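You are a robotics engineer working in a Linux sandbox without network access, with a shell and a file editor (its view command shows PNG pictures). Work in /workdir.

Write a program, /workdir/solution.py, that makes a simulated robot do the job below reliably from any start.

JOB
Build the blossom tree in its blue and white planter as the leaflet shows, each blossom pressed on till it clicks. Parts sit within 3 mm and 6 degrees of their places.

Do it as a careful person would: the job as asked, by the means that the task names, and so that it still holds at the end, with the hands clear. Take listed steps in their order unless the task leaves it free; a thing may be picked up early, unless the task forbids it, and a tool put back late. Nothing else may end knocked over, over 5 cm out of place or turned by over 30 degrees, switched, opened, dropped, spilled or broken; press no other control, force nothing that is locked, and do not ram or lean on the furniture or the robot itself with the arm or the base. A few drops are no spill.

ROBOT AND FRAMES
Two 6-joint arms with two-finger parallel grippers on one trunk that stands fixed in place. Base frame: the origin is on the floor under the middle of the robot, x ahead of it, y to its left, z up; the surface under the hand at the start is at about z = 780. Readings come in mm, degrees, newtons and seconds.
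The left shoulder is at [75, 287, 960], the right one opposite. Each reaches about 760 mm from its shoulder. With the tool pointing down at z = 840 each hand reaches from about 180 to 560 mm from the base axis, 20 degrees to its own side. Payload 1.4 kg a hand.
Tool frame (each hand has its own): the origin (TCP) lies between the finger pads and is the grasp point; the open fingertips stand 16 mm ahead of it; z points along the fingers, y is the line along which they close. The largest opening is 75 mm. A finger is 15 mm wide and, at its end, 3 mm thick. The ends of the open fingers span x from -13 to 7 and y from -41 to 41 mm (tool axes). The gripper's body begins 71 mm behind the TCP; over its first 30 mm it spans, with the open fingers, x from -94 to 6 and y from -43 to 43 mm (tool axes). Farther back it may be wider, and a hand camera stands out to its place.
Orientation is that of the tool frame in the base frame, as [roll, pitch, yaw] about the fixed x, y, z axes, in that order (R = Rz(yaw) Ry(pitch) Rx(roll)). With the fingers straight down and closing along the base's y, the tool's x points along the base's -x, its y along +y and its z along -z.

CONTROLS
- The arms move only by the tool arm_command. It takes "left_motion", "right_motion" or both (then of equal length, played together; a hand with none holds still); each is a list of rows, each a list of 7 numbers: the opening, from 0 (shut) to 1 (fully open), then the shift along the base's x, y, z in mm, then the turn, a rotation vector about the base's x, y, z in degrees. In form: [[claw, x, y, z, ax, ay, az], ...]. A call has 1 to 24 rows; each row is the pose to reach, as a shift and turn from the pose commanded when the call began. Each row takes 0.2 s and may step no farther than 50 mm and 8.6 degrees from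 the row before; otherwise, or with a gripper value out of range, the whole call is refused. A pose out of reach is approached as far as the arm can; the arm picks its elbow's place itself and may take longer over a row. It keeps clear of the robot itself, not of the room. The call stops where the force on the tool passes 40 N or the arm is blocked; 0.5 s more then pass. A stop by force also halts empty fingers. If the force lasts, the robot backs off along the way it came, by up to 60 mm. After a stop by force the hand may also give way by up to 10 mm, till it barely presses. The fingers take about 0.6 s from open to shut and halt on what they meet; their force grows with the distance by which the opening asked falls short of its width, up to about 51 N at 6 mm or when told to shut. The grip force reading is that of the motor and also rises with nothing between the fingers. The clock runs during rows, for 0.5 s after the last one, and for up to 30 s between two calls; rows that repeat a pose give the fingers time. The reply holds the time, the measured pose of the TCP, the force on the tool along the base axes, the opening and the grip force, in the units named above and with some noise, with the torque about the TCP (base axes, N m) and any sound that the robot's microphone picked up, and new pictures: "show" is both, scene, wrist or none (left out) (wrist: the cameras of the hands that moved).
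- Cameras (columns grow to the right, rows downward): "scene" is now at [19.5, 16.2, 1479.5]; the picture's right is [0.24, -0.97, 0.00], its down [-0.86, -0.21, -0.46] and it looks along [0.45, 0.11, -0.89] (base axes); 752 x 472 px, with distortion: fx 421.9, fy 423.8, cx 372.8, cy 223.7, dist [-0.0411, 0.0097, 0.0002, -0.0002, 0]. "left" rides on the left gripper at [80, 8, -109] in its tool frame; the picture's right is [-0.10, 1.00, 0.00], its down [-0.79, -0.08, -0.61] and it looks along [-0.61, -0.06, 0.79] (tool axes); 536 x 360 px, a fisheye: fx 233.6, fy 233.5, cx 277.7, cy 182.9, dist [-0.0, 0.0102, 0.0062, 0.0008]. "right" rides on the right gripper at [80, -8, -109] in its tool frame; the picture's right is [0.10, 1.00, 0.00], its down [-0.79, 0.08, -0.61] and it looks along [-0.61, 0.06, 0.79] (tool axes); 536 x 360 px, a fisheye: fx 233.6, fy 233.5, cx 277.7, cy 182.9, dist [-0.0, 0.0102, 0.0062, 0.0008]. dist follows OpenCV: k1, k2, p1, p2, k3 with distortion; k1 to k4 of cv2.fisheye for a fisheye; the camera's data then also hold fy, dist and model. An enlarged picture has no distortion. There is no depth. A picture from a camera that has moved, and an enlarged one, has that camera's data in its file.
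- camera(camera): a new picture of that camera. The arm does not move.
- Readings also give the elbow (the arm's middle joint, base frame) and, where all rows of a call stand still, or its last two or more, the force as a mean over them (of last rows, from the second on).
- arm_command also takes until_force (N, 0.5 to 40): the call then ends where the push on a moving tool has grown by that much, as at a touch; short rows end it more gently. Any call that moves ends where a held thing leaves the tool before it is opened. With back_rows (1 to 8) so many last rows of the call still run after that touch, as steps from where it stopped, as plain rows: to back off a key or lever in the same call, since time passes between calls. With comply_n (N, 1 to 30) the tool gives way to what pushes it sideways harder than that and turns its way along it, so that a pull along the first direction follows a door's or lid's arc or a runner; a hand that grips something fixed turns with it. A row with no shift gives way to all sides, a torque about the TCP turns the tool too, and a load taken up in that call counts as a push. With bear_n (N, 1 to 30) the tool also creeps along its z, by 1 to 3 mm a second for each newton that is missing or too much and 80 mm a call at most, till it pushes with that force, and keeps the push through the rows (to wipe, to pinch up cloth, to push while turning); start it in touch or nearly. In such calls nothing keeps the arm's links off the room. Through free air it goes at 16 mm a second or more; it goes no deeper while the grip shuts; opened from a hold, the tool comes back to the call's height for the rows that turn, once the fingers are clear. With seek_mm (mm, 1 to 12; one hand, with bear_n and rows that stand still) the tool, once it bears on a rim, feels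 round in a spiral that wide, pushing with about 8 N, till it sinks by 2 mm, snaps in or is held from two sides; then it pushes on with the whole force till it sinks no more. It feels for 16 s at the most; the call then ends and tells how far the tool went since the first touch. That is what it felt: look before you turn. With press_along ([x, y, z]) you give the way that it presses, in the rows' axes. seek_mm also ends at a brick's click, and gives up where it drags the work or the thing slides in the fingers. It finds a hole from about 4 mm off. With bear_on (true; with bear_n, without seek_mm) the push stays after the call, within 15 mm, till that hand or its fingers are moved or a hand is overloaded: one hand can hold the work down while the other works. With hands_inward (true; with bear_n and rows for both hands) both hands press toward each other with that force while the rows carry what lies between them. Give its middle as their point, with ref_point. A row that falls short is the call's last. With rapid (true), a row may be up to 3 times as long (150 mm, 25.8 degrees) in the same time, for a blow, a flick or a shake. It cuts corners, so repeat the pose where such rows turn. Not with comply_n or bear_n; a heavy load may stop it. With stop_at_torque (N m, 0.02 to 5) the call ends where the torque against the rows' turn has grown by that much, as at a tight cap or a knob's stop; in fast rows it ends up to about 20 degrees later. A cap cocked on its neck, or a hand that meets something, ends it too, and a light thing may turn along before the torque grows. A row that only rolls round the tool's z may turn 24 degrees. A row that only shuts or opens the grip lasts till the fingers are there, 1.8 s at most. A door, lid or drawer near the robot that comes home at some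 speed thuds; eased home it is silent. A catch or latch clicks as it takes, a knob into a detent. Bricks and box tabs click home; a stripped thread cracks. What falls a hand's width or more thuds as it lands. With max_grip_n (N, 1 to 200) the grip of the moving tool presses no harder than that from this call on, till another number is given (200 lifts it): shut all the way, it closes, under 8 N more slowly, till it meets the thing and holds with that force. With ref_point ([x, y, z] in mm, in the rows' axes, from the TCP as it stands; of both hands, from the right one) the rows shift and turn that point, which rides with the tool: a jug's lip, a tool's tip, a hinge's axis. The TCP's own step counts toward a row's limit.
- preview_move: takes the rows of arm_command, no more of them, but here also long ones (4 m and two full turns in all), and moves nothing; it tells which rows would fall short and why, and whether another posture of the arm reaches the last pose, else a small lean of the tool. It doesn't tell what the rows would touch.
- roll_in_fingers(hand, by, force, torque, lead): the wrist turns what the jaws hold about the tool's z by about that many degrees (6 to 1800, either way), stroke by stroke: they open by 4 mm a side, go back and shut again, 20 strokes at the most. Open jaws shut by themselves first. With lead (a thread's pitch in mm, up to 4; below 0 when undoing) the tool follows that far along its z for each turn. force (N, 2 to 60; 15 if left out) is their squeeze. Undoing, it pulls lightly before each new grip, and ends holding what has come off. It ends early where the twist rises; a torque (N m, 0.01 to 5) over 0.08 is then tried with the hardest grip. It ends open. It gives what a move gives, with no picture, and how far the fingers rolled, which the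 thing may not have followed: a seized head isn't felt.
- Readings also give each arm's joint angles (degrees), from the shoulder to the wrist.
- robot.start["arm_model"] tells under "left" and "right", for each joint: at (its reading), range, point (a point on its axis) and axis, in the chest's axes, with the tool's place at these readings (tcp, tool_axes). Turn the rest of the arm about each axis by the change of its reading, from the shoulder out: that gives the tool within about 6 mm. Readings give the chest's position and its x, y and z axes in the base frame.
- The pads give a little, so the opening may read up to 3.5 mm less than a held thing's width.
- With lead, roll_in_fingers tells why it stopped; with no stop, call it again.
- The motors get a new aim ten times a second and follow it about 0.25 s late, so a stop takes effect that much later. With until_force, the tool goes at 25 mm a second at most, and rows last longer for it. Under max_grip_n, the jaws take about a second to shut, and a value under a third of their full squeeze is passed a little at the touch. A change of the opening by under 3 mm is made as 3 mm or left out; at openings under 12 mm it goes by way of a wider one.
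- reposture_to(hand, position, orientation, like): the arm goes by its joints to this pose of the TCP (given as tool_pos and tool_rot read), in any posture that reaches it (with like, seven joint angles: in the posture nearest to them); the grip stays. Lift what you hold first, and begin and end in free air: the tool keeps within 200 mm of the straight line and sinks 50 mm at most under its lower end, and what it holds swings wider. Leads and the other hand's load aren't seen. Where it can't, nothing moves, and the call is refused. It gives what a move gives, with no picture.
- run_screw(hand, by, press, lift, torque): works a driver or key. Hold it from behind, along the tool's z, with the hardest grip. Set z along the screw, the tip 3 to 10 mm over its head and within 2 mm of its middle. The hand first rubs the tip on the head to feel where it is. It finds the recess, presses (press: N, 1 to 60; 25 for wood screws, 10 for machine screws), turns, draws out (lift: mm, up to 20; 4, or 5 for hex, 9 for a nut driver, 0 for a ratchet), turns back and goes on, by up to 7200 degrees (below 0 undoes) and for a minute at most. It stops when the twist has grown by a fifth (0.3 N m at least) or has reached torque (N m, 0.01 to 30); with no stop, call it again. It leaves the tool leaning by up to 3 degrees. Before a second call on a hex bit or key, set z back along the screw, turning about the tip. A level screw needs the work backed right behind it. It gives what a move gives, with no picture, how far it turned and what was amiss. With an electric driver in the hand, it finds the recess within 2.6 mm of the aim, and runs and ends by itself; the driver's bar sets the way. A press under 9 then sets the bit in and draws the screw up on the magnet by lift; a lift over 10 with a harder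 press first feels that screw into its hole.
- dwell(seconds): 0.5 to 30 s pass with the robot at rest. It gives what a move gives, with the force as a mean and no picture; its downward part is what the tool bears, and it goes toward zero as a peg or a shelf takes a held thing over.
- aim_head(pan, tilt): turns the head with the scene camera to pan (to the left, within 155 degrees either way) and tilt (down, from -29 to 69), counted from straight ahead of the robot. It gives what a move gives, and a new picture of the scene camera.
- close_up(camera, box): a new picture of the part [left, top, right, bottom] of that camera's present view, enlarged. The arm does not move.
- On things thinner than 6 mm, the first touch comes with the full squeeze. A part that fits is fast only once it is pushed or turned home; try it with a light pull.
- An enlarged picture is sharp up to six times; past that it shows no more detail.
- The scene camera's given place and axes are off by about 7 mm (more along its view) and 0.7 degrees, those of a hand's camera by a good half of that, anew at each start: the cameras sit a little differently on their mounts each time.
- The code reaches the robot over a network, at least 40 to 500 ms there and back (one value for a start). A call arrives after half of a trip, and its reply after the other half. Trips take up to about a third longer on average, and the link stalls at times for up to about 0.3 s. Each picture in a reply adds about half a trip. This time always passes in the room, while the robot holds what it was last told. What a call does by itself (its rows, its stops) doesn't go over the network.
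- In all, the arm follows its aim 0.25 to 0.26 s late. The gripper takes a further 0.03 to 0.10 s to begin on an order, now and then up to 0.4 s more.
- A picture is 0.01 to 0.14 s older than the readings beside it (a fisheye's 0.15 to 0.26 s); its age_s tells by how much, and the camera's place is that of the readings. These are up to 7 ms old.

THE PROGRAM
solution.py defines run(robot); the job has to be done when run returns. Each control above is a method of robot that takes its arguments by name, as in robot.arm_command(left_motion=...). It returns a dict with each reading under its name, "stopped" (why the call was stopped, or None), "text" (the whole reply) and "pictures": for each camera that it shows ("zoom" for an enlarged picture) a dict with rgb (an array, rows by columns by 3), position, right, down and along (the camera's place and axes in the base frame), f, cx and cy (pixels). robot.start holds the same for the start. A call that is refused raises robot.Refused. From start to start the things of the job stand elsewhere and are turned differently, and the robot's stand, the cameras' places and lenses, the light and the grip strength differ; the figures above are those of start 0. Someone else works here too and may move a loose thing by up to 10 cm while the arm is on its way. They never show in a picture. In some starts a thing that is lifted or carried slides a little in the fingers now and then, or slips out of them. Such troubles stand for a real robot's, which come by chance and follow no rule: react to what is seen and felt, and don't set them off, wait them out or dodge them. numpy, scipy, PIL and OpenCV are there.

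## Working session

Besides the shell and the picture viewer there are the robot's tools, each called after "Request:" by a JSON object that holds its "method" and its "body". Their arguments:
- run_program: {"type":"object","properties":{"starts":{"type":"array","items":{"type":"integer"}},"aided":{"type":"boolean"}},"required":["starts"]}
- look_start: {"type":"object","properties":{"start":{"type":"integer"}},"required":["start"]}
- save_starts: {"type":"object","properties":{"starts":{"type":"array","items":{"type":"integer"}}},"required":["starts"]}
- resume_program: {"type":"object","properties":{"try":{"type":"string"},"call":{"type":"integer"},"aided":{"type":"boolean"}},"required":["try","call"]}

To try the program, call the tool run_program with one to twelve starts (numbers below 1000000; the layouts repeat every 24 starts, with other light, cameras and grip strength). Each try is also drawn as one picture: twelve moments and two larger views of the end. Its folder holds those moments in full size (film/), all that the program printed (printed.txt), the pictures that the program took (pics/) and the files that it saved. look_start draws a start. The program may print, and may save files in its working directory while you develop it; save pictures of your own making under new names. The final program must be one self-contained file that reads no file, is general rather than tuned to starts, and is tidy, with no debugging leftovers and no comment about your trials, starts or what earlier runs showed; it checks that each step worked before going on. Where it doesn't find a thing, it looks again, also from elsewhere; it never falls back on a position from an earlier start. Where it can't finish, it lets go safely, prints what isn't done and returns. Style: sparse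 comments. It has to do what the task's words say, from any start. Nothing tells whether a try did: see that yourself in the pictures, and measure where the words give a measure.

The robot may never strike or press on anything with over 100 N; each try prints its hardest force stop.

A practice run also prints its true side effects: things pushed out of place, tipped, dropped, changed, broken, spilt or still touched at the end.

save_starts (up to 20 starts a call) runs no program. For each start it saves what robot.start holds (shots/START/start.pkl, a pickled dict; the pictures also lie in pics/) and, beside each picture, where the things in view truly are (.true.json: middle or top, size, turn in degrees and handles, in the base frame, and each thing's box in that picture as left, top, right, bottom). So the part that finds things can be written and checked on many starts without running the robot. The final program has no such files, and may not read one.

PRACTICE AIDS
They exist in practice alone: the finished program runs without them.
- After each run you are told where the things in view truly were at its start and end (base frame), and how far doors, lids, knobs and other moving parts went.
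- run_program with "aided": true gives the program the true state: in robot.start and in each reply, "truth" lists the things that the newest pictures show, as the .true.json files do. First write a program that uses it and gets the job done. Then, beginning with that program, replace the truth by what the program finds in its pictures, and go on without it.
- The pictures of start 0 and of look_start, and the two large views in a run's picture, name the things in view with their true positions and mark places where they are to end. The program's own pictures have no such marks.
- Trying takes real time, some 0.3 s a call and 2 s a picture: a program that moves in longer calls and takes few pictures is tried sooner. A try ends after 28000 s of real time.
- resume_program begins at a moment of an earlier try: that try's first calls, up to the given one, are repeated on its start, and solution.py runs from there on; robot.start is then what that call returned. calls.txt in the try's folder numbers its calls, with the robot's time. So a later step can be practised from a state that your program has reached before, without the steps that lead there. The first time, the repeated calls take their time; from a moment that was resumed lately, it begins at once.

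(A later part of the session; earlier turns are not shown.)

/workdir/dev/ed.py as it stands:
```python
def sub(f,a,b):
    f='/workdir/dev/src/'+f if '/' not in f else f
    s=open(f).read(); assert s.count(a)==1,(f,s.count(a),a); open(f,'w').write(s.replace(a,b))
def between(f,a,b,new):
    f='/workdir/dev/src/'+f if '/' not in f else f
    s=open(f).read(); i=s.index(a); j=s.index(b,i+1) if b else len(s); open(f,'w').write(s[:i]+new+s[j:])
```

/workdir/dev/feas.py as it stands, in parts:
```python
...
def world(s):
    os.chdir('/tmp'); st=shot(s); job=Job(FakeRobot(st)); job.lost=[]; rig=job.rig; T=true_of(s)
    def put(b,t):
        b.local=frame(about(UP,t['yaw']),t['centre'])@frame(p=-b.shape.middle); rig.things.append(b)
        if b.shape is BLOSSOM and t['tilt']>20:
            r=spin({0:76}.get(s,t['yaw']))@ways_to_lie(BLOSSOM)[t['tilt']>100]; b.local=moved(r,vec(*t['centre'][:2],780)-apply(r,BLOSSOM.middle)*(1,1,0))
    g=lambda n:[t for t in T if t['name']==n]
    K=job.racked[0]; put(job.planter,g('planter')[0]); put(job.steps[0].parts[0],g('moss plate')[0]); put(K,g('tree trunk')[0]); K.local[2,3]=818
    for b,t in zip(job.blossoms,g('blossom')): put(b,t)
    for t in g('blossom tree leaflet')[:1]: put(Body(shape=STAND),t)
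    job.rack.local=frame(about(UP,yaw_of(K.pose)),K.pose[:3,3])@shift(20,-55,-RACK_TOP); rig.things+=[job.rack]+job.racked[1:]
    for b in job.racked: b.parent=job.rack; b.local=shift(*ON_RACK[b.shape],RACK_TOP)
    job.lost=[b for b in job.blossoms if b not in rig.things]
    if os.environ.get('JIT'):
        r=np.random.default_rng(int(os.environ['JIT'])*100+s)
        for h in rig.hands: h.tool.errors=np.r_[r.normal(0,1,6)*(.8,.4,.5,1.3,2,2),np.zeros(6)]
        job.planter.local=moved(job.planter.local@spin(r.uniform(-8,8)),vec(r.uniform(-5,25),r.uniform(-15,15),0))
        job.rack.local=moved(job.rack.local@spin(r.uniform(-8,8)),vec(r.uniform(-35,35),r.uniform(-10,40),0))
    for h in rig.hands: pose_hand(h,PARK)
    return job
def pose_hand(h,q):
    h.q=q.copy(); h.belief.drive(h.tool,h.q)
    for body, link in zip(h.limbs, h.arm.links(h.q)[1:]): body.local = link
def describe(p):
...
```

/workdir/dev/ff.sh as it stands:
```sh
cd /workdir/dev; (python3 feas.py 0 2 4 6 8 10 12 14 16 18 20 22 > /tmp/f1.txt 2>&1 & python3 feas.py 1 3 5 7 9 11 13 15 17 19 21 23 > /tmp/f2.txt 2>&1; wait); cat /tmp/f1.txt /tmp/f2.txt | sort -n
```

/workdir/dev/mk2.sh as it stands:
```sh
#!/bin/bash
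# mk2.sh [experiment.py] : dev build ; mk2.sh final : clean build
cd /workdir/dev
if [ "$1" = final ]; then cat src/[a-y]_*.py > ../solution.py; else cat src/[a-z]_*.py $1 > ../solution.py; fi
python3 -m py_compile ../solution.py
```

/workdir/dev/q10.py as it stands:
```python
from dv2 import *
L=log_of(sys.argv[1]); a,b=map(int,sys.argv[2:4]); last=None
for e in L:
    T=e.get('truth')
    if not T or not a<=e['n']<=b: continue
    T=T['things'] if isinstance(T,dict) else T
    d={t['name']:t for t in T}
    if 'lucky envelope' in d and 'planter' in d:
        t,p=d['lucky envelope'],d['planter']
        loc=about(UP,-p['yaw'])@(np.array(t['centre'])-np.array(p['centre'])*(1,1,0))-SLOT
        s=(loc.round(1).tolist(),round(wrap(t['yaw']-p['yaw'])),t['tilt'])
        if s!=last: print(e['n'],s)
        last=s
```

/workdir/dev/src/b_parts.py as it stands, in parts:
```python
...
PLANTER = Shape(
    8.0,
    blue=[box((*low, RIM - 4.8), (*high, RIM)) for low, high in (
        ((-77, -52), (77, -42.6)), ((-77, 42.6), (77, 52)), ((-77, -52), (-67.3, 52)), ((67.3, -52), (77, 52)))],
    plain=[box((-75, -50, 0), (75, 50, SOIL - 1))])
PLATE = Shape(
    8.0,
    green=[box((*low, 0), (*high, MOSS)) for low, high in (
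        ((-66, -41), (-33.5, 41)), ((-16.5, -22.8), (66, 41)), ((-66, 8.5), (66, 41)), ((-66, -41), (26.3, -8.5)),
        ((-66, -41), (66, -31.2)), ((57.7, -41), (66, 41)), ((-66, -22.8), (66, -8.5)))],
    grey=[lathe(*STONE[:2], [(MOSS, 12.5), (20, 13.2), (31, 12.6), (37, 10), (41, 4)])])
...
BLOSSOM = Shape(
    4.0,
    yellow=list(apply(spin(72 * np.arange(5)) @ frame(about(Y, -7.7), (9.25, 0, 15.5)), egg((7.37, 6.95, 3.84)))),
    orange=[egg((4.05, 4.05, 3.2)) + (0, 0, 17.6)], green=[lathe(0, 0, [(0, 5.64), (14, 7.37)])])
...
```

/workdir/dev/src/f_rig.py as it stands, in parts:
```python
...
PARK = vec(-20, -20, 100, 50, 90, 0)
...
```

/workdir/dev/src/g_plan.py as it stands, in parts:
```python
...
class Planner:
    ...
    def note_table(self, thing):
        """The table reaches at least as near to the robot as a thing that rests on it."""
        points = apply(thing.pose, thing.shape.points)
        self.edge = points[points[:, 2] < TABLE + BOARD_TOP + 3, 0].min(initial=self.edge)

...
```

```bash
cd /workdir/dev; python3 - <<'E'
from ed import *
sub('/workdir/dev/feas.py','''    for h in rig.hands: pose_hand(h,PARK)
''','''    for h in rig.hands: pose_hand(h,PARK)
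    for t in rig.things:
        if t.shape in (PLANTER,PLATE,BLOSSOM): job.planner.note_table(t)
    print(s,'edge',round(job.planner.edge),end=' ')
''')
E
bash ff.sh 2>&1 | cut -c1-190; ./mk2.sh x0.py
```

```text
0 edge 223  0 l0.1 w28 t20|l0.5 w10 t26|l3.3 w28 t55|l0.6 w10 t20|l0.7 w10 t20|l0.0[r2.7]|r0.0[r1.9]|l0.2[r2.4]|r0.2[r1.7]|l1.7|r7.6>T l1.7 20s
1 edge 320  1 r0.5 w28 t30|l1.4 w10 t38|l2.6 w28 t55|l0.9 w10 t30|l1.6 w10 t40|l0.4[l2.5]|r0.5[r1.9]|l1.2[l1.7]|r0.7[r1.7]|l1.6|r1.6 13s
2 edge 205  2 l0.1 w28 t20|l0.5 w10 t25|l4.0 w28 t55|l0.5 w10 t20|l0.5 w10 t20|l0.1[r2.7]|l0.2[r2.0]|l0.5[r2.4]|r0.5[r1.8]|l0.9|r2.9 10s
3 edge 377  3 r0.5 w28 t30|l1.6 w10 t43|l2.6 w28 t55|l0.9 w10 t30|l1.7 w10 t40|l0.8[l2.5]|r0.6[r1.9]|l3.1[l1.7]|r1.0[r1.7]|r2.8|r2.2 5s
4 edge 213  4 l0.1 w28 t20|(C2.1)l0.4 w10 t25|l3.4 w28 t55|l0.5 w10 t20|r0.5 w10 t20|l0.0[l2.6]|r0.0[l1.9]|l0.3[l1.9]|r0.1[r2.2]|r0.4|r2.6 8s
5 edge 217  5 l0.4 w28 t20|(C2.1)(C2.2)l1.4 w13 t18|l2.4 w28 t5|l1.5 w10 t30|l3.2 w9 t19|r0.0[r4.6]|l0.1[l3.8]|r0.0[l2.4]|l0.1[l1.9]|r0.1|r3.0 10s
6 edge 229  6 l0.1 w28 t20|(C2.0)l0.5 w10 t25|l3.0 w28 t55|l0.6 w10 t20|l1.6 w10 t20|l0.1[r2.5]|r0.1[r2.1]|l0.9[l2.0]|r1.0[r1.9]|r1.9|r3.8 13s
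7 edge 330  7 r0.4 w28 t20|l1.2 w10 t38|l2.7 w28 t55|l0.8 w10 t20|l1.5 w10 t40|l0.2[l2.5]|r0.3[r1.9]|l2.2[l1.7]|r0.7[r1.7]|l2.0|r1.1 5s
8 edge 263  8 r0.1 w28 t20|l0.6 w10 t29|l2.6 w28 t55|l0.5 w10 t20|l1.1 w10 t30|l0.0[l2.5]|r0.0[l1.9]|l0.7[l1.7]|r0.4[r1.7]|r1.0|r1.5 6s
9 edge 218  9 l0.1 w28 t20|(C2.1)l0.5 w10 t25|l3.0 w28 t55|l0.5 w10 t20|l0.9 w10 t20|l0.0[l2.7]|r0.0[l2.0]|r1.1[l2.0]|r0.1[r2.1]|r1.8|r2.8 12s
10 edge 252 10 l0.1 w28 t20|(C2.2)(C2.1)(C2.1)l1.5 w13 t28|l2.0 w28 t5|l1.5 w10 t30|l2.8 w10 t20|r0.5[NO]|l0.1[l3.4]|r0.0[r1.7]|l0.1[l1.9]|r1.5|l2.3 13s
11 edge 328 11 l0.1 w28 t20|l0.7 w10 t29|l2.6 w28 t55|l0.5 w10 t20|l1.1 w10 t30|l0.0[l2.5]|l0.5[l1.8]|l0.4[l1.7]|r1.6[r1.7]|l1.8|l2.5 6s
12 edge 199 12 r0.6 w28 t20|(C2.6)l2.8 w13 t38|l4.6 w5 t50|l3.8 w10 t30>S r0.8 w10 t20|l3.5 w10 t30|r0.4[NO]|r0.0[l3.0]|r0.1[l2.7]|l0.2[l1.7]|r1.8|r2.4 14s
13 edge 289 13 l0.1 w28 t20|(C2.8)l0.6 w10 t29|l2.8 w28 t55|l0.5 w10 t20|l1.3 w10 t30|l0.1[l2.5]|r0.0[r1.8]|l0.2[l1.8]|r0.3[r1.7]|l0.9|r1.3 7s
14 edge 205 14 r0.3 w28 t20|l0.5 w10 t26|l2.9 w28 t55|l0.6 w10 t20|l0.8 w10 t20|l0.0[r2.7]|l0.0[r1.9]|l0.2[r2.4]|l0.3[r1.6]|l1.4|r1.9 10s
15 edge 305 15 l0.4 w28 t20|l4.5 w16 t45|l6.1 w5 t15|l2.2 w10 t30|l4.1 w9 t19|l0.6[r5.0]|l0.2[l3.7]|r0.0[r1.7]|l0.0[l1.8]|l0.4|r2.0 7s
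16 edge 267 16 r0.1 w28 t20|l1.1 w10 t35|r2.9 w28 t55|l0.5 w10 t20|r0.9 w10 t30|l0.0[l2.5]|r0.0[r1.9]|l0.3[l1.7]|r0.2[r1.7]|r0.8|r1.0 6s
17 edge 230 17 l0.3 w28 t20|(C3.8)(C2.1)l0.4 w10 t25|l3.5 w28 t55|l0.5 w10 t20|l1.3 w10 t20|r0.0[r2.6]|r0.1[l2.1]|l0.4[l2.1]|r0.1[r2.2]|r0.5|r1.0 13s
18 edge 262 18 r0.1 w28 t20|l1.9 w10 t44|r2.8 w28 t60|l0.9 w10 t20|r1.6 w10 t40|r0.0[l2.4]|r0.0[r2.0]|l0.1[l1.6]|r0.1[r1.8]|r0.2|r0.5 5s
19 edge 214 19 l0.1 w28 t20|l0.4 w10 t25|l2.9 w28 t55|l0.5 w10 t20|l3.1 w9 t34|l0.5[r2.7]|r0.0[l2.0]|l2.2[l2.1]|r1.1[r2.0]|r1.7|r13.8>T r1.8 17s
20 edge 229 20 l0.1 w28 t20|(C2.6)l0.5 w10 t25|l3.0 w28 t55|l0.6 w10 t20|l0.6 w10 t20|l0.0[r2.6]|r0.0[r1.9]|l0.3[r2.3]|r0.1[r1.7]|l0.3|r1.5 11s
21 edge 298 21 r0.2 w28 t20|(C2.6)l1.2 w10 t35|l2.7 w28 t55|l0.5 w10 t20|r1.6 w10 t40|l0.0[l2.4]|r0.3[r1.8]|l0.8[l1.7]|r1.7[r1.7]|r2.6|NONE 10s
22 edge 200 22 l1.0 w28 t0|l0.5 w10 t25|l2.9 w28 t10|l0.6 w10 t20|l0.6 w10 t20|l0.1[r2.5]|l0.1[r1.8]|l0.6[r2.1]|l0.8[r1.7]|r2.7|r3.1>T l0.1 11s
23 edge 335 23 l0.4 w28 t20|l0.8 w10 t29|l2.6 w28 t55|l0.6 w10 t20|l1.3 w10 t30|l0.1[l2.5]|r0.4[l1.9]|l0.7[l1.7]|r0.8[r1.6]|l0.6|r1.8 6s
```

Request:
{"method": "run_program", "body": {"starts": [24,25,26,27,29,32,34,38,39,43,45,46], "aided": true}}

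```text
start 24: the program ran to its end; ended at 1063 s after 524 calls; force stops 0; side effects: none; picture: runs/037_start24/film.png
truly, at the start (base frame, mm): planter middle [404.0, 40.0, 806.0], turned -91.0 degrees; moss plate middle [279.0, 18.0, 801.0], turned -99.0 degrees; tree trunk middle [418.0, 352.0, 878.0], turned -106.0 degrees; lucky envelope middle [387.0, 245.0, 846.0], turned -106.0 degrees; long branch middle [330.0, 435.0, 837.0], turned -106.0 degrees; short branch middle [289.0, 317.0, 831.0], turned -106.0 degrees; blossom middle [429.0, -125.0, 790.0], turned 97.0 degrees; blossom middle [274.0, -110.0, 790.0], turned -65.0 degrees; blossom middle [328.0, -301.0, 791.0], turned 144.0 degrees; blossom middle [228.0, -270.0, 790.0], turned 151.0 degrees; blossom middle [353.0, -130.0, 790.0], turned -105.0 degrees; blossom middle [305.0, -198.0, 798.0], turned 153.0 degrees; blossom board middle [365.0, -229.0, 786.0], turned -90.0 degrees; blossom tree leaflet middle [335.0, -555.0, 913.0], turned -94.0 degrees; bead pouch middle [545.0, -280.0, 787.0], turned -90.0 degrees; bead pouch middle [545.0, -375.0, 787.0], turned -90.0 degrees
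truly, at the end (base frame, mm): planter middle [404.0, 40.0, 806.0], turned -91.0 degrees; moss plate middle [404.0, 40.0, 847.0], turned -91.0 degrees; tree trunk middle [404.0, 56.0, 894.0], turned -91.0 degrees; lucky envelope middle [377.0, -1.0, 846.0], turned -92.0 degrees; long branch middle [396.0, 148.0, 909.0], turned -91.0 degrees; short branch middle [388.0, -22.0, 930.0], turned -91.0 degrees; blossom middle [404.0, -49.0, 961.0], turned 129.0 degrees; blossom middle [369.0, -9.0, 961.0], turned -19.0 degrees; blossom middle [404.0, 37.0, 984.0], turned -163.0 degrees; blossom middle [405.0, 83.0, 966.0], turned 53.0 degrees; blossom middle [383.0, 141.0, 947.0], turned -95.0 degrees; blossom middle [404.0, 186.0, 933.0], turned -94.0 degrees; blossom tree leaflet middle [335.0, -555.0, 913.0], turned -94.0 degrees; branch rack middle [362.0, 357.0, 804.0], turned -106.0 degrees; blossom board middle [366.0, -229.0, 786.0], turned -90.0 degrees; bead pouch middle [545.0, -375.0, 787.0], turned -90.0 degrees
The blossom tree is built.

start 25: the program ran to its end; ended at 3634 s after 1747 calls; force stops 1, the hardest at 40 N; side effects: none; picture: runs/037_start25/film.png
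truly, at the start (base frame, mm): planter middle [525.0, 1.0, 806.0], turned -96.0 degrees; moss plate middle [379.0, 59.0, 801.0], turned -73.0 degrees; tree trunk middle [499.0, 330.0, 878.0], turned -102.0 degrees; lucky envelope middle [477.0, 221.0, 846.0], turned -102.0 degrees; long branch middle [404.0, 406.0, 837.0], turned -102.0 degrees; short branch middle [373.0, 284.0, 831.0], turned -102.0 degrees; blossom middle [386.0, -87.0, 790.0], turned 91.0 degrees; blossom middle [406.0, -296.0, 798.0], turned 59.0 degrees; blossom middle [332.0, -315.0, 790.0], turned -179.0 degrees; blossom middle [495.0, -147.0, 790.0], turned 35.0 degrees; blossom middle [361.0, -141.0, 790.0], turned 99.0 degrees; blossom middle [513.0, -257.0, 798.0], turned 177.0 degrees; blossom board middle [461.0, -251.0, 786.0], turned -90.0 degrees; branch rack middle [443.0, 330.0, 804.0], turned -102.0 degrees; parcel middle [645.0, -80.0, 810.0], turned -90.0 degrees; parcel middle [645.0, 60.0, 805.0], turned -90.0 degrees
truly, at the end (base frame, mm): planter middle [525.0, 1.0, 806.0], turned -96.0 degrees; moss plate middle [524.0, 1.0, 847.0], turned -96.0 degrees; tree trunk middle [526.0, 17.0, 894.0], turned -96.0 degrees; lucky envelope middle [495.0, -38.0, 846.0], turned -97.0 degrees; long branch middle [526.0, 108.0, 909.0], turned -96.0 degrees; short branch middle [504.0, -60.0, 930.0], turned -96.0 degrees; blossom middle [513.0, 103.0, 947.0], turned 120.0 degrees; blossom middle [517.0, -88.0, 961.0], turned 50.0 degrees; blossom middle [524.0, -2.0, 984.0], turned -95.0 degrees; blossom middle [537.0, 146.0, 933.0], turned 134.0 degrees; blossom middle [486.0, -45.0, 961.0], turned 117.0 degrees; blossom middle [529.0, 44.0, 966.0], turned -95.0 degrees;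 blossom tree leaflet middle [460.0, -548.0, 913.0], turned -101.0 degrees; branch rack middle [443.0, 330.0, 804.0], turned -101.0 degrees; blossom board middle [461.0, -251.0, 786.0], turned -90.0 degrees; ink pad middle [480.0, 560.0, 788.0], turned -90.0 degrees
The blossom tree is built.

start 26: the program ran to its end; ended at 1233 s after 525 calls; force stops 0; side effects: none; picture: runs/037_start26/film.png
truly, at the start (base frame, mm): planter middle [406.0, 18.0, 806.0], turned -92.0 degrees; moss plate middle [267.0, 43.0, 801.0], turned -111.0 degrees; tree trunk middle [374.0, 339.0, 878.0], turned -90.0 degrees; lucky envelope middle [373.0, 228.0, 846.0], turned -90.0 degrees; long branch middle [266.0, 395.0, 837.0], turned -90.0 degrees; short branch middle [259.0, 271.0, 831.0], turned -90.0 degrees; blossom middle [301.0, -72.0, 790.0], turned 12.0 degrees; blossom middle [228.0, -266.0, 790.0], turned 21.0 degrees; blossom middle [245.0, -128.0, 790.0], turned 177.0 degrees; blossom middle [234.0, -73.0, 790.0], turned 76.0 degrees; blossom middle [393.0, -116.0, 790.0], turned 146.0 degrees; blossom middle [369.0, -253.0, 798.0], turned 127.0 degrees; blossom board middle [349.0, -220.0, 786.0], turned -86.0 degrees; blossom tree leaflet middle [331.0, -527.0, 913.0], turned -90.0 degrees; branch rack middle [319.0, 329.0, 804.0], turned -90.0 degrees; bead pouch middle [545.0, -280.0, 787.0], turned -90.0 degrees
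truly, at the end (base frame, mm): planter middle [406.0, 18.0, 806.0], turned -92.0 degrees; moss plate middle [406.0, 17.0, 847.0], turned -93.0 degrees; tree trunk middle [407.0, 34.0, 894.0], turned -91.0 degrees; lucky envelope middle [378.0, -24.0, 846.0], turned -92.0 degrees; long branch middle [399.0, 125.0, 909.0], turned -91.0 degrees; short branch middle [390.0, -45.0, 930.0], turned -91.0 degrees; blossom middle [407.0, 163.0, 933.0], turned -22.0 degrees; blossom middle [406.0, 15.0, 984.0], turned -19.0 degrees; blossom middle [371.0, -31.0, 961.0], turned 121.0 degrees; blossom middle [386.0, 118.0, 947.0], turned 125.0 degrees; blossom middle [407.0, 61.0, 966.0], turned 125.0 degrees; blossom middle [406.0, -72.0, 961.0], turned 125.0 degrees; blossom tree leaflet middle [331.0, -527.0, 913.0], turned -90.0 degrees; branch rack middle [318.0, 329.0, 804.0], turned -90.0 degrees; bead pouch middle [545.0, -375.0, 787.0], turned -90.0 degrees; blossom board middle [349.0, -220.0, 786.0], turned -86.0 degrees
The blossom tree is built.

start 27: the program ran to its end; ended at 1181 s after 609 calls; force stops 0; side effects: none; picture: runs/037_start27/film.png
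truly, at the start (base frame, mm): planter middle [560.0, -8.0, 806.0], turned -96.0 degrees; moss plate middle [424.0, -25.0, 801.0], turned -85.0 degrees; tree trunk middle [601.0, 343.0, 878.0], turned -91.0 degrees; lucky envelope middle [598.0, 232.0, 846.0], turned -91.0 degrees; long branch middle [494.0, 401.0, 837.0], turned -91.0 degrees; short branch middle [485.0, 276.0, 831.0], turned -91.0 degrees; blossom middle [540.0, -311.0, 798.0], turned -145.0 degrees; blossom middle [394.0, -313.0, 798.0], turned 103.0 degrees; blossom middle [425.0, -248.0, 798.0], turned 144.0 degrees; blossom middle [498.0, -240.0, 798.0], turned -129.0 degrees; blossom middle [551.0, -213.0, 798.0], turned -129.0 degrees; blossom middle [436.0, -151.0, 790.0], turned 170.0 degrees; blossom tree leaflet middle [499.0, -591.0, 913.0], turned -94.0 degrees; blossom board middle [478.0, -276.0, 786.0], turned -81.0 degrees; branch rack middle [545.0, 333.0, 804.0], turned -91.0 degrees
truly, at the end (base frame, mm): planter middle [560.0, -8.0, 806.0], turned -96.0 degrees; moss plate middle [559.0, -7.0, 847.0], turned -96.0 degrees; tree trunk middle [561.0, 8.0, 894.0], turned -96.0 degrees; lucky envelope middle [528.0, -46.0, 846.0], turned -97.0 degrees; long branch middle [562.0, 100.0, 909.0], turned -96.0 degrees; short branch middle [538.0, -69.0, 930.0], turned -96.0 degrees; blossom middle [559.0, -11.0, 984.0], turned -96.0 degrees; blossom middle [520.0, -53.0, 961.0], turned 118.0 degrees; blossom middle [573.0, 137.0, 933.0], turned 119.0 degrees; blossom middle [551.0, -97.0, 961.0], turned -94.0 degrees; blossom middle [564.0, 35.0, 966.0], turned -96.0 degrees; blossom middle [548.0, 94.0, 947.0], turned -170.0 degrees; blossom tree leaflet middle [499.0,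 -591.0, 913.0], turned -94.0 degrees; blossom board middle [478.0, -276.0, 786.0], turned -81.0 degrees; branch rack middle [546.0, 333.0, 804.0], turned -91.0 degrees; thank-you card middle [410.0, 600.0, 780.0], turned -90.0 degrees
The blossom tree is built.

start 29: the program ran to its end; ended at 1248 s after 601 calls; force stops 0; side effects: none; picture: runs/037_start29/film.png
truly, at the start (base frame, mm): planter middle [412.0, 16.0, 806.0], turned 73.0 degrees; moss plate middle [268.0, -32.0, 801.0], turned -81.0 degrees; tree trunk middle [427.0, 325.0, 878.0], turned -100.0 degrees; lucky envelope middle [408.0, 216.0, 846.0], turned -100.0 degrees; long branch middle [329.0, 398.0, 837.0], turned -100.0 degrees; short branch middle [303.0, 276.0, 831.0], turned -100.0 degrees; blossom middle [324.0, -265.0, 798.0], turned 5.0 degrees; blossom middle [371.0, -134.0, 790.0], turned 125.0 degrees; blossom middle [398.0, -289.0, 798.0], turned 88.0 degrees; blossom middle [435.0, -128.0, 790.0], turned -133.0 degrees; blossom middle [226.0, -272.0, 790.0], turned 4.0 degrees; blossom middle [276.0, -150.0, 790.0], turned 121.0 degrees; blossom board middle [345.0, -255.0, 786.0], turned -90.0 degrees; parcel middle [545.0, -210.0, 815.0], turned -90.0 degrees; parcel middle [545.0, -80.0, 810.0], turned -90.0 degrees; branch rack middle [371.0, 324.0, 804.0], turned -100.0 degrees
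truly, at the end (base frame, mm): planter middle [412.0, 16.0, 806.0], turned 73.0 degrees; moss plate middle [412.0, 17.0, 847.0], turned 73.0 degrees; tree trunk middle [407.0, 1.0, 894.0], turned 76.0 degrees; lucky envelope middle [450.0, 49.0, 846.0], turned 73.0 degrees; long branch middle [394.0, -90.0, 909.0], turned 76.0 degrees; short branch middle [440.0, 74.0, 930.0], turned 76.0 degrees; blossom middle [409.0, -86.0, 947.0], turned 6.0 degrees; blossom middle [456.0, 56.0, 961.0], turned -144.0 degrees; blossom middle [378.0, -125.0, 933.0], turned 76.0 degrees; blossom middle [400.0, -25.0, 966.0], turned -68.0 degrees; blossom middle [411.0, 19.0, 984.0], turned 75.0 degrees; blossom middle [431.0, 104.0, 961.0], turned 147.0 degrees; blossom tree leaflet middle [346.0, -586.0, 913.0], turned -84.0 degrees; branch rack middle [371.0, 323.0, 804.0], turned -100.0 degrees; ink pad middle [380.0, 560.0, 788.0], turned -90.0 degrees; blossom board middle [345.0, -255.0, 786.0], turned -90.0 degrees
truly, parts that move: label printer print key slides from 0 (shut) to 3 (open) mm: -0 at the start, -0 to -0 on the way, -0 at the end
The blossom tree is built.

start 32: the program ran to its end; ended at 1703 s after 730 calls; force stops 0; side effects: none; picture: runs/037_start32/film.png
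truly, at the start (base frame, mm): planter middle [455.0, -22.0, 806.0], turned -100.0 degrees; moss plate middle [317.0, -61.0, 801.0], turned -96.0 degrees; tree trunk middle [475.0, 308.0, 878.0], turned -99.0 degrees; lucky envelope middle [458.0, 198.0, 846.0], turned -99.0 degrees; long branch middle [377.0, 379.0, 837.0], turned -99.0 degrees; short branch middle [352.0, 257.0, 831.0], turned -99.0 degrees; blossom middle [272.0, 120.0, 790.0], turned -106.0 degrees; blossom middle [268.0, -243.0, 790.0], turned -174.0 degrees; blossom middle [274.0, -188.0, 790.0], turned 160.0 degrees; blossom middle [490.0, -152.0, 790.0], turned 71.0 degrees; blossom middle [289.0, -293.0, 791.0], turned 148.0 degrees; blossom middle [415.0, -255.0, 798.0], turned 29.0 degrees; blossom board middle [395.0, -255.0, 786.0], turned -90.0 degrees; branch rack middle [419.0, 305.0, 804.0], turned -99.0 degrees; parcel middle [595.0, -80.0, 810.0], turned -90.0 degrees; parcel middle [595.0, 60.0, 805.0], turned -90.0 degrees
truly, at the end (base frame, mm): planter middle [455.0, -22.0, 806.0], turned -100.0 degrees; moss plate middle [454.0, -21.0, 847.0], turned -100.0 degrees; tree trunk middle [458.0, -6.0, 894.0], turned -97.0 degrees; lucky envelope middle [421.0, -59.0, 846.0], turned -100.0 degrees; long branch middle [460.0, 86.0, 909.0], turned -97.0 degrees; short branch middle [433.0, -82.0, 930.0], turned -97.0 degrees; blossom middle [415.0, -66.0, 961.0], turned -173.0 degrees; blossom middle [472.0, 123.0, 933.0], turned -170.0 degrees; blossom middle [446.0, 80.0, 947.0], turned -170.0 degrees; blossom middle [446.0, -111.0, 961.0], turned 47.0 degrees; blossom middle [456.0, -25.0, 984.0], turned 47.0 degrees; blossom middle [462.0, 21.0, 966.0], turned 120.0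 degrees; blossom tree leaflet middle [369.0, -548.0, 913.0], turned -90.0 degrees; branch rack middle [419.0, 305.0, 804.0], turned -99.0 degrees; blossom board middle [411.0, -272.0, 786.0], turned -86.0 degrees; ink pad middle [430.0, 560.0, 788.0], turned -90.0 degrees
The blossom tree is built.

start 34: the program ran to its end; ended at 1527 s after 741 calls; force stops 1, the hardest at 40 N; side effects: pouch was pushed out of place; pouch was pushed out of place; picture: runs/037_start34/film.png
truly, at the start (base frame, mm): planter middle [445.0, 62.0, 806.0], turned 94.0 degrees; moss plate middle [325.0, 113.0, 801.0], turned 88.0 degrees; tree trunk middle [477.0, 347.0, 878.0], turned -91.0 degrees; lucky envelope middle [475.0, 236.0, 846.0], turned -91.0 degrees; long branch middle [369.0, 404.0, 837.0], turned -91.0 degrees; short branch middle [362.0, 279.0, 831.0], turned -91.0 degrees; blossom middle [465.0, -59.0, 790.0], turned -164.0 degrees; blossom middle [385.0, -243.0, 798.0], turned 65.0 degrees; blossom middle [403.0, -98.0, 790.0], turned 101.0 degrees; blossom middle [258.0, -181.0, 790.0], turned -40.0 degrees; blossom middle [469.0, -117.0, 790.0], turned -178.0 degrees; blossom middle [473.0, -256.0, 798.0], turned 138.0 degrees; blossom tree leaflet middle [399.0, -515.0, 913.0], turned -86.0 degrees; branch rack middle [422.0, 337.0, 804.0], turned -91.0 degrees; blossom board middle [395.0, -205.0, 786.0], turned -90.0 degrees; parcel middle [595.0, 110.0, 805.0], turned -90.0 degrees
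truly, at the end (base frame, mm): planter middle [445.0, 62.0, 806.0], turned 94.0 degrees; moss plate middle [445.0, 62.0, 847.0], turned 95.0 degrees; tree trunk middle [446.0, 46.0, 894.0], turned 96.0 degrees; lucky envelope middle [468.0, 107.0, 846.0], turned -86.0 degrees; long branch middle [465.0, -43.0, 909.0], turned 96.0 degrees; short branch middle [453.0, 126.0, 930.0], turned 96.0 degrees; blossom middle [477.0, -35.0, 947.0], turned 166.0 degrees; blossom middle [444.0, 65.0, 984.0], turned 168.0 degrees; blossom middle [473.0, 115.0, 961.0], turned 167.0 degrees; blossom middle [434.0, 151.0, 961.0], turned 23.0 degrees; blossom middle [461.0, -82.0, 933.0], turned 168.0 degrees; blossom middle [449.0, 20.0, 966.0], turned 97.0 degrees; blossom tree leaflet middle [385.0, -492.0, 913.0], turned -126.0 degrees; branch rack middle [422.0, 337.0, 804.0], turned -91.0 degrees; ink pad middle [430.0, 610.0, 788.0], turned -90.0 degrees; charm mould middle [610.0, 390.0, 793.0], turned 90.0 degrees
The blossom tree is built.

start 38: the program ran to its end; ended at 981 s after 526 calls; force stops 0; side effects: none; picture: runs/037_start38/film.png
truly, at the start (base frame, mm): planter middle [418.0, 101.0, 806.0], turned -89.0 degrees; moss plate middle [274.0, 146.0, 801.0], turned 5.0 degrees; tree trunk middle [402.0, 479.0, 878.0], turned -101.0 degrees; lucky envelope middle [382.0, 370.0, 846.0], turned -101.0 degrees; long branch middle [306.0, 553.0, 837.0], turned -101.0 degrees; short branch middle [277.0, 432.0, 831.0], turned -101.0 degrees; blossom middle [270.0, -168.0, 798.0], turned 49.0 degrees; blossom middle [471.0, -100.0, 790.0], turned -79.0 degrees; blossom middle [369.0, -19.0, 790.0], turned 135.0 degrees; blossom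 middle [336.0, -180.0, 798.0], turned -124.0 degrees; blossom middle [330.0, 260.0, 790.0], turned 20.0 degrees; blossom middle [299.0, 16.0, 790.0], turned -51.0 degrees; blossom board middle [337.0, -149.0, 786.0], turned -92.0 degrees; parcel middle [545.0, 210.0, 805.0], turned -90.0 degrees; parcel middle [545.0, 70.0, 810.0], turned -90.0 degrees; parcel middle [545.0, -60.0, 815.0], turned -90.0 degrees
truly, at the end (base frame, mm): planter middle [418.0, 101.0, 806.0], turned -89.0 degrees; moss plate middle [418.0, 102.0, 847.0], turned -88.0 degrees; tree trunk middle [418.0, 117.0, 894.0], turned -89.0 degrees; lucky envelope middle [393.0, 59.0, 846.0], turned -89.0 degrees; long branch middle [406.0, 208.0, 909.0], turned -89.0 degrees; short branch middle [405.0, 38.0, 930.0], turned -89.0 degrees; blossom middle [393.0, 200.0, 947.0], turned 128.0 degrees; blossom middle [418.0, 98.0, 984.0], turned -17.0 degrees; blossom middle [417.0, 144.0, 966.0], turned -161.0 degrees; blossom middle [422.0, 12.0, 961.0], turned -88.0 degrees; blossom middle [412.0, 246.0, 933.0], turned -16.0 degrees; blossom middle [385.0, 51.0, 961.0], turned -16.0 degrees; blossom tree leaflet middle [346.0, -448.0, 913.0], turned -91.0 degrees; branch rack middle [346.0, 479.0, 804.0], turned -101.0 degrees; bead pouch middle [545.0, -370.0, 787.0], turned -90.0 degrees; charm mould middle [560.0, 415.0, 793.0], turned 90.0 degrees
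The blossom tree is built.

start 39: the program ran to its end; ended at 1157 s after 532 calls; force stops 0; side effects: none; picture: runs/037_start39/film.png
truly, at the start (base frame, mm): planter middle [483.0, 108.0, 806.0], turned 88.0 degrees; moss plate middle [464.0, -52.0, 801.0], turned 170.0 degrees; tree trunk middle [548.0, 388.0, 878.0], turned -86.0 degrees; lucky envelope middle [555.0, 278.0, 846.0], turned -86.0 degrees; long branch middle [436.0, 437.0, 837.0], turned -86.0 degrees; short branch middle [438.0, 312.0, 831.0], turned -86.0 degrees; blossom middle [323.0, -178.0, 790.0], turned -39.0 degrees; blossom middle [453.0, -245.0, 798.0], turned -175.0 degrees; blossom middle [449.0, -156.0, 798.0], turned 143.0 degrees; blossom middle [385.0, 102.0, 790.0], turned 43.0 degrees; blossom middle [389.0, 193.0, 790.0], turned 17.0 degrees; blossom middle [310.0, -3.0, 790.0], turned -155.0 degrees; blossom board middle [462.0, -214.0, 786.0], turned -91.0 degrees; branch rack middle [494.0, 374.0, 804.0], turned -86.0 degrees; parcel middle [645.0, 110.0, 805.0], turned -90.0 degrees; parcel middle [645.0, -30.0, 810.0], turned -90.0 degrees
truly, at the end (base frame, mm): planter middle [483.0, 108.0, 806.0], turned 88.0 degrees; moss plate middle [482.0, 108.0, 847.0], turned 88.0 degrees; tree trunk middle [482.0, 92.0, 894.0], turned 88.0 degrees; lucky envelope middle [511.0, 149.0, 846.0], turned -91.0 degrees; long branch middle [488.0, 1.0, 909.0], turned 88.0 degrees; short branch middle [500.0, 170.0, 930.0], turned 88.0 degrees; blossom middle [519.0, 156.0, 961.0], turned 14.0 degrees; blossom middle [479.0, -37.0, 933.0], turned -125.0 degrees; blossom middle [501.0, 7.0, 947.0], turned 164.0 degrees; blossom middle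 [483.0, 111.0, 984.0], turned 15.0 degrees; blossom middle [485.0, 198.0, 961.0], turned 15.0 degrees; blossom middle [481.0, 65.0, 966.0], turned -129.0 degrees; blossom tree leaflet middle [436.0, -548.0, 913.0], turned -86.0 degrees; branch rack middle [494.0, 374.0, 804.0], turned -86.0 degrees; blossom board middle [462.0, -214.0, 786.0], turned -91.0 degrees; ink pad middle [480.0, 610.0, 788.0], turned -90.0 degrees
The blossom tree is built.

start 43: the program ran to its end; ended at 1288 s after 579 calls; force stops 0; side effects: none; picture: runs/037_start43/film.png
truly, at the start (base frame, mm): planter middle [417.0, -13.0, 806.0], turned -94.0 degrees; moss plate middle [289.0, -33.0, 801.0], turned -99.0 degrees; tree trunk middle [383.0, 309.0, 878.0], turned -86.0 degrees; lucky envelope middle [392.0, 198.0, 846.0], turned -86.0 degrees; long branch middle [272.0, 356.0, 838.0], turned -86.0 degrees; short branch middle [275.0, 230.0, 831.0], turned -86.0 degrees; blossom middle [292.0, -123.0, 790.0], turned -113.0 degrees; blossom middle [220.0, -139.0, 790.0], turned 85.0 degrees; blossom middle [348.0, -190.0, 798.0], turned 112.0 degrees; blossom middle [463.0, -238.0, 790.0], turned 19.0 degrees; blossom middle [274.0, -285.0, 798.0], turned -151.0 degrees; blossom middle [333.0, -281.0, 798.0], turned 45.0 degrees; blossom board middle [325.0, -244.0, 786.0], turned -90.0 degrees; branch rack middle [329.0, 293.0, 804.0], turned -86.0 degrees; blossom tree leaflet middle [324.0, -586.0, 913.0], turned -87.0 degrees; parcel middle [545.0, -210.0, 815.0], turned -90.0 degrees
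truly, at the end (base frame, mm): planter middle [417.0, -13.0, 806.0], turned -94.0 degrees; moss plate middle [416.0, -12.0, 847.0], turned -94.0 degrees; tree trunk middle [418.0, 3.0, 894.0], turned -95.0 degrees; lucky envelope middle [387.0, -53.0, 846.0], turned -95.0 degrees; long branch middle [417.0, 95.0, 909.0], turned -95.0 degrees; short branch middle [396.0, -74.0, 930.0], turned -95.0 degrees; blossom middle [416.0, -16.0, 984.0], turned 120.0 degrees; blossom middle [428.0, 132.0, 933.0], turned -23.0 degrees; blossom middle [404.0, 89.0, 947.0], turned 122.0 degrees; blossom middle [420.0, 30.0, 966.0], turned 48.0 degrees; blossom middle [410.0, -102.0, 961.0], turned -166.0 degrees; blossom middle [378.0, -59.0, 961.0], turned 47.0 degrees; blossom tree leaflet middle [324.0, -586.0, 913.0], turned -87.0 degrees; branch rack middle [329.0, 294.0, 804.0], turned -85.0 degrees; ink pad middle [380.0, 560.0, 788.0], turned -90.0 degrees; blossom board middle [325.0, -244.0, 786.0], turned -90.0 degrees
The blossom tree is built.

start 45: the program ran to its end; ended at 994 s after 584 calls; force stops 0; side effects: none; picture: runs/037_start45/film.png
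truly, at the start (base frame, mm): planter middle [509.0, -3.0, 806.0], turned -90.0 degrees; moss plate middle [392.0, -49.0, 801.0], turned -90.0 degrees; tree trunk middle [493.0, 255.0, 878.0], turned -96.0 degrees; lucky envelope middle [482.0, 145.0, 846.0], turned -96.0 degrees; long branch middle [391.0, 321.0, 837.0], turned -96.0 degrees; short branch middle [372.0, 197.0, 831.0], turned -96.0 degrees; blossom middle [512.0, -119.0, 790.0], turned 156.0 degrees; blossom middle [304.0, -236.0, 790.0], turned 49.0 degrees; blossom middle [366.0, -305.0, 798.0], turned -73.0 degrees; blossom middle [439.0, -153.0, 790.0], turned -27.0 degrees; blossom middle [556.0, -205.0, 790.0], turned 31.0 degrees; blossom middle [543.0, -321.0, 792.0], turned 111.0 degrees; blossom board middle [445.0, -255.0, 786.0], turned -90.0 degrees; branch rack middle [437.0, 250.0, 804.0], turned -96.0 degrees; parcel middle [645.0, -210.0, 815.0], turned -90.0 degrees; parcel middle [645.0, -80.0, 810.0], turned -90.0 degrees
truly, at the end (base frame, mm): planter middle [509.0, -3.0, 806.0], turned -90.0 degrees; moss plate middle [508.0, -2.0, 847.0], turned -90.0 degrees; tree trunk middle [508.0, 13.0, 894.0], turned -93.0 degrees; lucky envelope middle [482.0, -45.0, 846.0], turned -90.0 degrees; long branch middle [505.0, 104.0, 909.0], turned -93.0 degrees; short branch middle [530.0, -105.0, 805.0], turned -122.0 degrees; blossom middle [393.0, -99.0, 790.0], turned 84.0 degrees; blossom middle [304.0, -236.0, 790.0], turned 49.0 degrees; blossom middle [366.0, -305.0, 798.0], turned -73.0 degrees; blossom middle [439.0, -153.0, 790.0], turned -27.0 degrees; blossom middle [556.0, -205.0, 790.0], turned 31.0 degrees; blossom middle [543.0, -321.0, 792.0], turned 111.0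 degrees; blossom tree leaflet middle [420.0, -566.0, 913.0], turned -92.0 degrees; branch rack middle [437.0, 250.0, 804.0], turned -96.0 degrees; blossom board middle [445.0, -255.0, 786.0], turned -90.0 degrees; ink pad middle [480.0, 560.0, 788.0], turned -90.0 degrees
Not done: short branch, blossom on the long branch, blossom on the short branch, blossom on the long branch, blossom on the short branch, blossom on the trunk, blossom on the trunk

start 46: the program ran to its end; ended at 1443 s after 570 calls; force stops 0; side effects: none; picture: runs/037_start46/film.png
truly, at the start (base frame, mm): planter middle [405.0, 96.0, 806.0], turned -67.0 degrees; moss plate middle [253.0, 13.0, 801.0], turned 79.0 degrees; tree trunk middle [402.0, 385.0, 878.0], turned -85.0 degrees; lucky envelope middle [412.0, 274.0, 846.0], turned -85.0 degrees; long branch middle [289.0, 430.0, 837.0], turned -85.0 degrees; short branch middle [294.0, 305.0, 831.0], turned -85.0 degrees; blossom middle [452.0, -237.0, 791.0], turned -180.0 degrees; blossom middle [287.0, -96.0, 790.0], turned -3.0 degrees; blossom middle [305.0, -223.0, 798.0], turned 64.0 degrees; blossom middle [222.0, -228.0, 790.0], turned -78.0 degrees; blossom middle [262.0, 151.0, 790.0], turned -161.0 degrees; blossom middle [439.0, -34.0, 790.0], turned 48.0 degrees; blossom board middle [352.0, -170.0, 786.0], turned -84.0 degrees; branch rack middle [348.0, 369.0, 804.0], turned -85.0 degrees; parcel middle [545.0, 160.0, 805.0], turned -90.0 degrees; parcel middle [545.0, -110.0, 815.0], turned -90.0 degrees
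truly, at the end (base frame, mm): planter middle [405.0, 96.0, 806.0], turned -67.0 degrees; moss plate middle [405.0, 97.0, 847.0], turned -67.0 degrees; tree trunk middle [399.0, 111.0, 894.0], turned -66.0 degrees; lucky envelope middle [396.0, 47.0, 846.0], turned 113.0 degrees; long branch middle [353.0, 190.0, 909.0], turned -66.0 degrees; short branch middle [417.0, 33.0, 930.0], turned -66.0 degrees; blossom middle [406.0, 94.0, 984.0], turned -66.0 degrees; blossom middle [343.0, 178.0, 947.0], turned 4.0 degrees; blossom middle [344.0, 228.0, 933.0], turned 74.0 degrees; blossom middle [388.0, 136.0, 966.0], turned 78.0 degrees; blossom middle [394.0, 37.0, 961.0], turned -140.0 degrees; blossom middle [443.0, 15.0, 961.0], turned 77.0 degrees; blossom tree leaflet middle [352.0, -492.0, 913.0], turned -94.0 degrees; branch rack middle [341.0, 369.0, 804.0], turned -86.0 degrees; bead pouch middle [545.0, -420.0, 787.0], turned -90.0 degrees; bead pouch middle [545.0, -325.0, 787.0], turned -90.0 degrees
The blossom tree is built.
```

```bash
cd /workdir/dev; for s in 24 25 26 27 29 32 34 38 39 43 45 46; do echo "== $s: $(grep -c TROUBLE ../runs/037_start$s/dev.txt)"; grep -E "TROUBLE|STOP [a-zA-Z]" ../runs/037_start$s/dev.txt | cut -c1-110 | uniq -f1 -c | head -14; done
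```

```text
== 24: 0
== 25: 16
     14 [234] TROUBLE the envelope does not go into its place
      1 [1504] STOP stopped in row 11 (right hand): the force on the tool passed its limit at 40 N (the readings are f
      1 [1504] TROUBLE the right arm stopped: stopped in row 11 (right hand): the force on the tool passed its limit a
      1 [1610] TROUBLE the blossom on the long branch does not click
== 26: 0
== 27: 1
      1 [20] TROUBLE the moss plate is not where it was expected
== 29: 1
      1 [412] TROUBLE the blossom is not where it was expected
== 32: 14
      1 [406] TROUBLE the blossom is not where it was expected
      4 [481] TROUBLE the left hand does not get to the blossom
      1 [526] TROUBLE the right hand does not get to the blossom
      3 [540] TROUBLE the left hand does not get to the blossom
      1 [581] TROUBLE the right hand does not get to the blossom
      1 [595] TROUBLE the left hand does not get to the blossom
      1 [613] TROUBLE the right hand does not get to the blossom
      1 [625] TROUBLE the left hand does not get to the blossom
      1 [633] TROUBLE the left arm cannot reach that far
== 34: 12
      1 [357] TROUBLE the blossom is not where it was expected
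      1 [451] STOP stopped in row 11 (right hand): the force on the tool passed its limit at 40 N (the readings are fr
      1 [451] TROUBLE the right arm stopped: stopped in row 11 (right hand): the force on the tool passed its limit at
     10 [557] TROUBLE the blossom is not where it was expected
== 38: 0
== 39: 0
== 43: 0
== 45: 17
      1 [162] TROUBLE the moss plate does not go into its place
      1 [537] TROUBLE the short branch is not where it was expected
     15 [550] TROUBLE there is no way to grip the short branch
== 46: 1
      1 [249] TROUBLE the blossom is not where it was expected
```

```bash
cd /workdir/dev; grep -E "PLAN|PECK|seen|insight|spotter|TROUBLE|sunk|width|left \[" ../runs/037_start25/dev.txt | sed -n 12,60p | cut -c1-120; python3 q10.py 37:25 150 240 | awk 'NR%2' | head -24
```

```text
[81] spotter [  8.95  -1.62 131.08  -6.58  45.33 -27.17] 0.95
[94] PECK [-0.22 -0.28 -1.51] [-0.9  1.7 -1.6]
[97] seen [ 0.87 -1.01 -2.13] [ 0.53  0.58 -0.02]
[106] PECK [-1.31 -1.85 -4.68] [-3.8  2.8 -3.5]
[109] seen [-0.65 -0.79 -4.06] [0.56 0.94 0.03]
[114] sunk [ 0.07 -0.42 -0.32 -0.01 -0.11 -0.  ] [-0.6 -0.1 -1.9]
[119] left [ 0.12  0.01 -0.29 -0.21 -0.03  0.1 ]
[119] PLAN envelope left 2.6 28 [ 0.   -8.52 52.52] [ 0.    0.82 -0.57] goal
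[127] width 27.7 28
[134] head insight 0.0
[136] spotter [  1.35  23.04 106.53  25.13  27.38 -66.41] 0.75
[152] PECK [-0.22 -1.13 -2.36] [ 0.2  0.4 -0.5]
[154] seen [-0.6  -0.35 -3.96] [ 0.71  0.8  -1.  ]
[158] sunk [ 1.6  -1.03  7.21  0.31 -0.57 -0.97] [-0.9  0.1  1. ]
[163] sunk [ 1.96 -1.1   7.16  0.1  -0.71 -1.12] [0.3 0.  1.1]
[168] sunk [ 2.2  -1.06  7.34  0.07 -0.72 -1.24] [-0.7  0.2  0.3]
[173] sunk [ 2.22 -1.26  7.45 -0.34 -0.66 -1.38] [-0.3 -0.6 -0.1]
[180] PECK [1.24 0.4  0.44] [-1.  -0.6  1.3]
[182] seen [ 0.6   1.13 -0.33] [ 0.29  0.29 -1.18]
[198] PECK [ 0.61 -0.23 -0.11] [0.2 0.8 0. ]
[200] seen [ 0.45  0.14 -0.56] [ 0.06  0.48 -1.49]
[210] PECK [0.78 0.14 0.08] [-0.8  0.2  0.3]
[212] seen [ 0.45  0.26 -0.68] [0.42 0.15 0.01]
[219] PECK [0.53 0.04 0.06] [0.  1.  0.4]
[221] seen [ 0.24  0.43 -0.75] [ 0.6   0.28 -1.28]
[229] PECK [-0.88 -0.03 -0.11] [0.  1.3 0.2]
[231] seen [-0.43  0.01 -0.74] [0.47 0.35 0.01]
[234] TROUBLE the envelope does not go into its place
[240] PLAN envelope left 2.5 27.0 [ 0.37 -7.1  51.71] [-0.14  0.81 -0.57] goal
[243] head insight 0.0
[244] spotter [  0.8   22.95 107.13  25.4   26.74 -68.21] 0.73
[255] PECK [-1.12  0.02 -0.32] [-0.9  1.4 -0.3]
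[257] seen [-0.76  0.5  -0.8 ] [ 0.8   0.26 -1.1 ]
[275] PECK [ 0.07 -0.32 -0.3 ] [-0.4  1.4 -0.3]
[277] seen [-0.31  0.15 -0.64] [ 0.55  0.36 -1.32]
[290] PECK [-0.19 -0.78 -0.94] [-0.6  0.4  0.5]
[292] seen [ 0.26 -0.33 -0.67] [0.31 0.18 0.94]
[299] PECK [0.17 0.22 0.03] [ 0.8 -1.   0.8]
[301] seen [ 0.8  -0.17 -0.84] [ 0.24  0.09 -1.3 ]
[308] PECK [ 0.04  0.47 -0.15] [-0.2  1.6  0.6]
[310] seen [ 0.06  0.19 -0.69] [ 0.14  0.2  -0.13]
[317] PECK [ 0.3  -0.42 -0.02] [0.1 0.4 1.2]
[319] seen [ 0.34 -0.21 -0.6 ] [ 0.55 -0.07 -1.12]
[322] TROUBLE the envelope does not go into its place
[328] PLAN envelope left 3.5 27.0 [ 1.39 -7.33 51.56] [-0.25  0.78 -0.57] goal
[331] head insight 0.0
[332] spotter [  1.07  23.22 106.93  24.61  26.89 -67.21] 0.71
[347] PECK [ 0.11  1.12 -0.06] [-0.6  1.4  0.6]
[349] seen [ 0.18  1.21 -0.71] [ 0.45  0.18 -1.52]
150 ([-0.9, -0.9, 867.0], 3, 0)
155 ([0.1, -0.7, 853.0], 4, 1)
170 ([0.1, -0.7, 853.0], 6, 1)
177 ([0.2, -1.7, 867.0], 8, 0)
183 ([1.1, -0.6, 872.0], 8, 1)
189 ([-0.7, -2.8, 866.0], 10, 0)
191 ([0.2, -1.7, 867.0], 9, 0)
195 ([-0.8, -1.8, 867.0], 10, 0)
201 ([0.1, -0.7, 874.0], 10, 1)
207 ([0.5, -4.7, 868.0], 12, 0)
213 ([0.4, -3.7, 872.0], 12, 1)
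219 ([-0.8, -1.8, 862.0], 9, 1)
225 ([1.8, -6.6, 867.0], 10, 0)
229 ([-1.3, -5.9, 862.0], 10, 1)
236 ([0.5, -4.7, 874.0], 10, 1)
```

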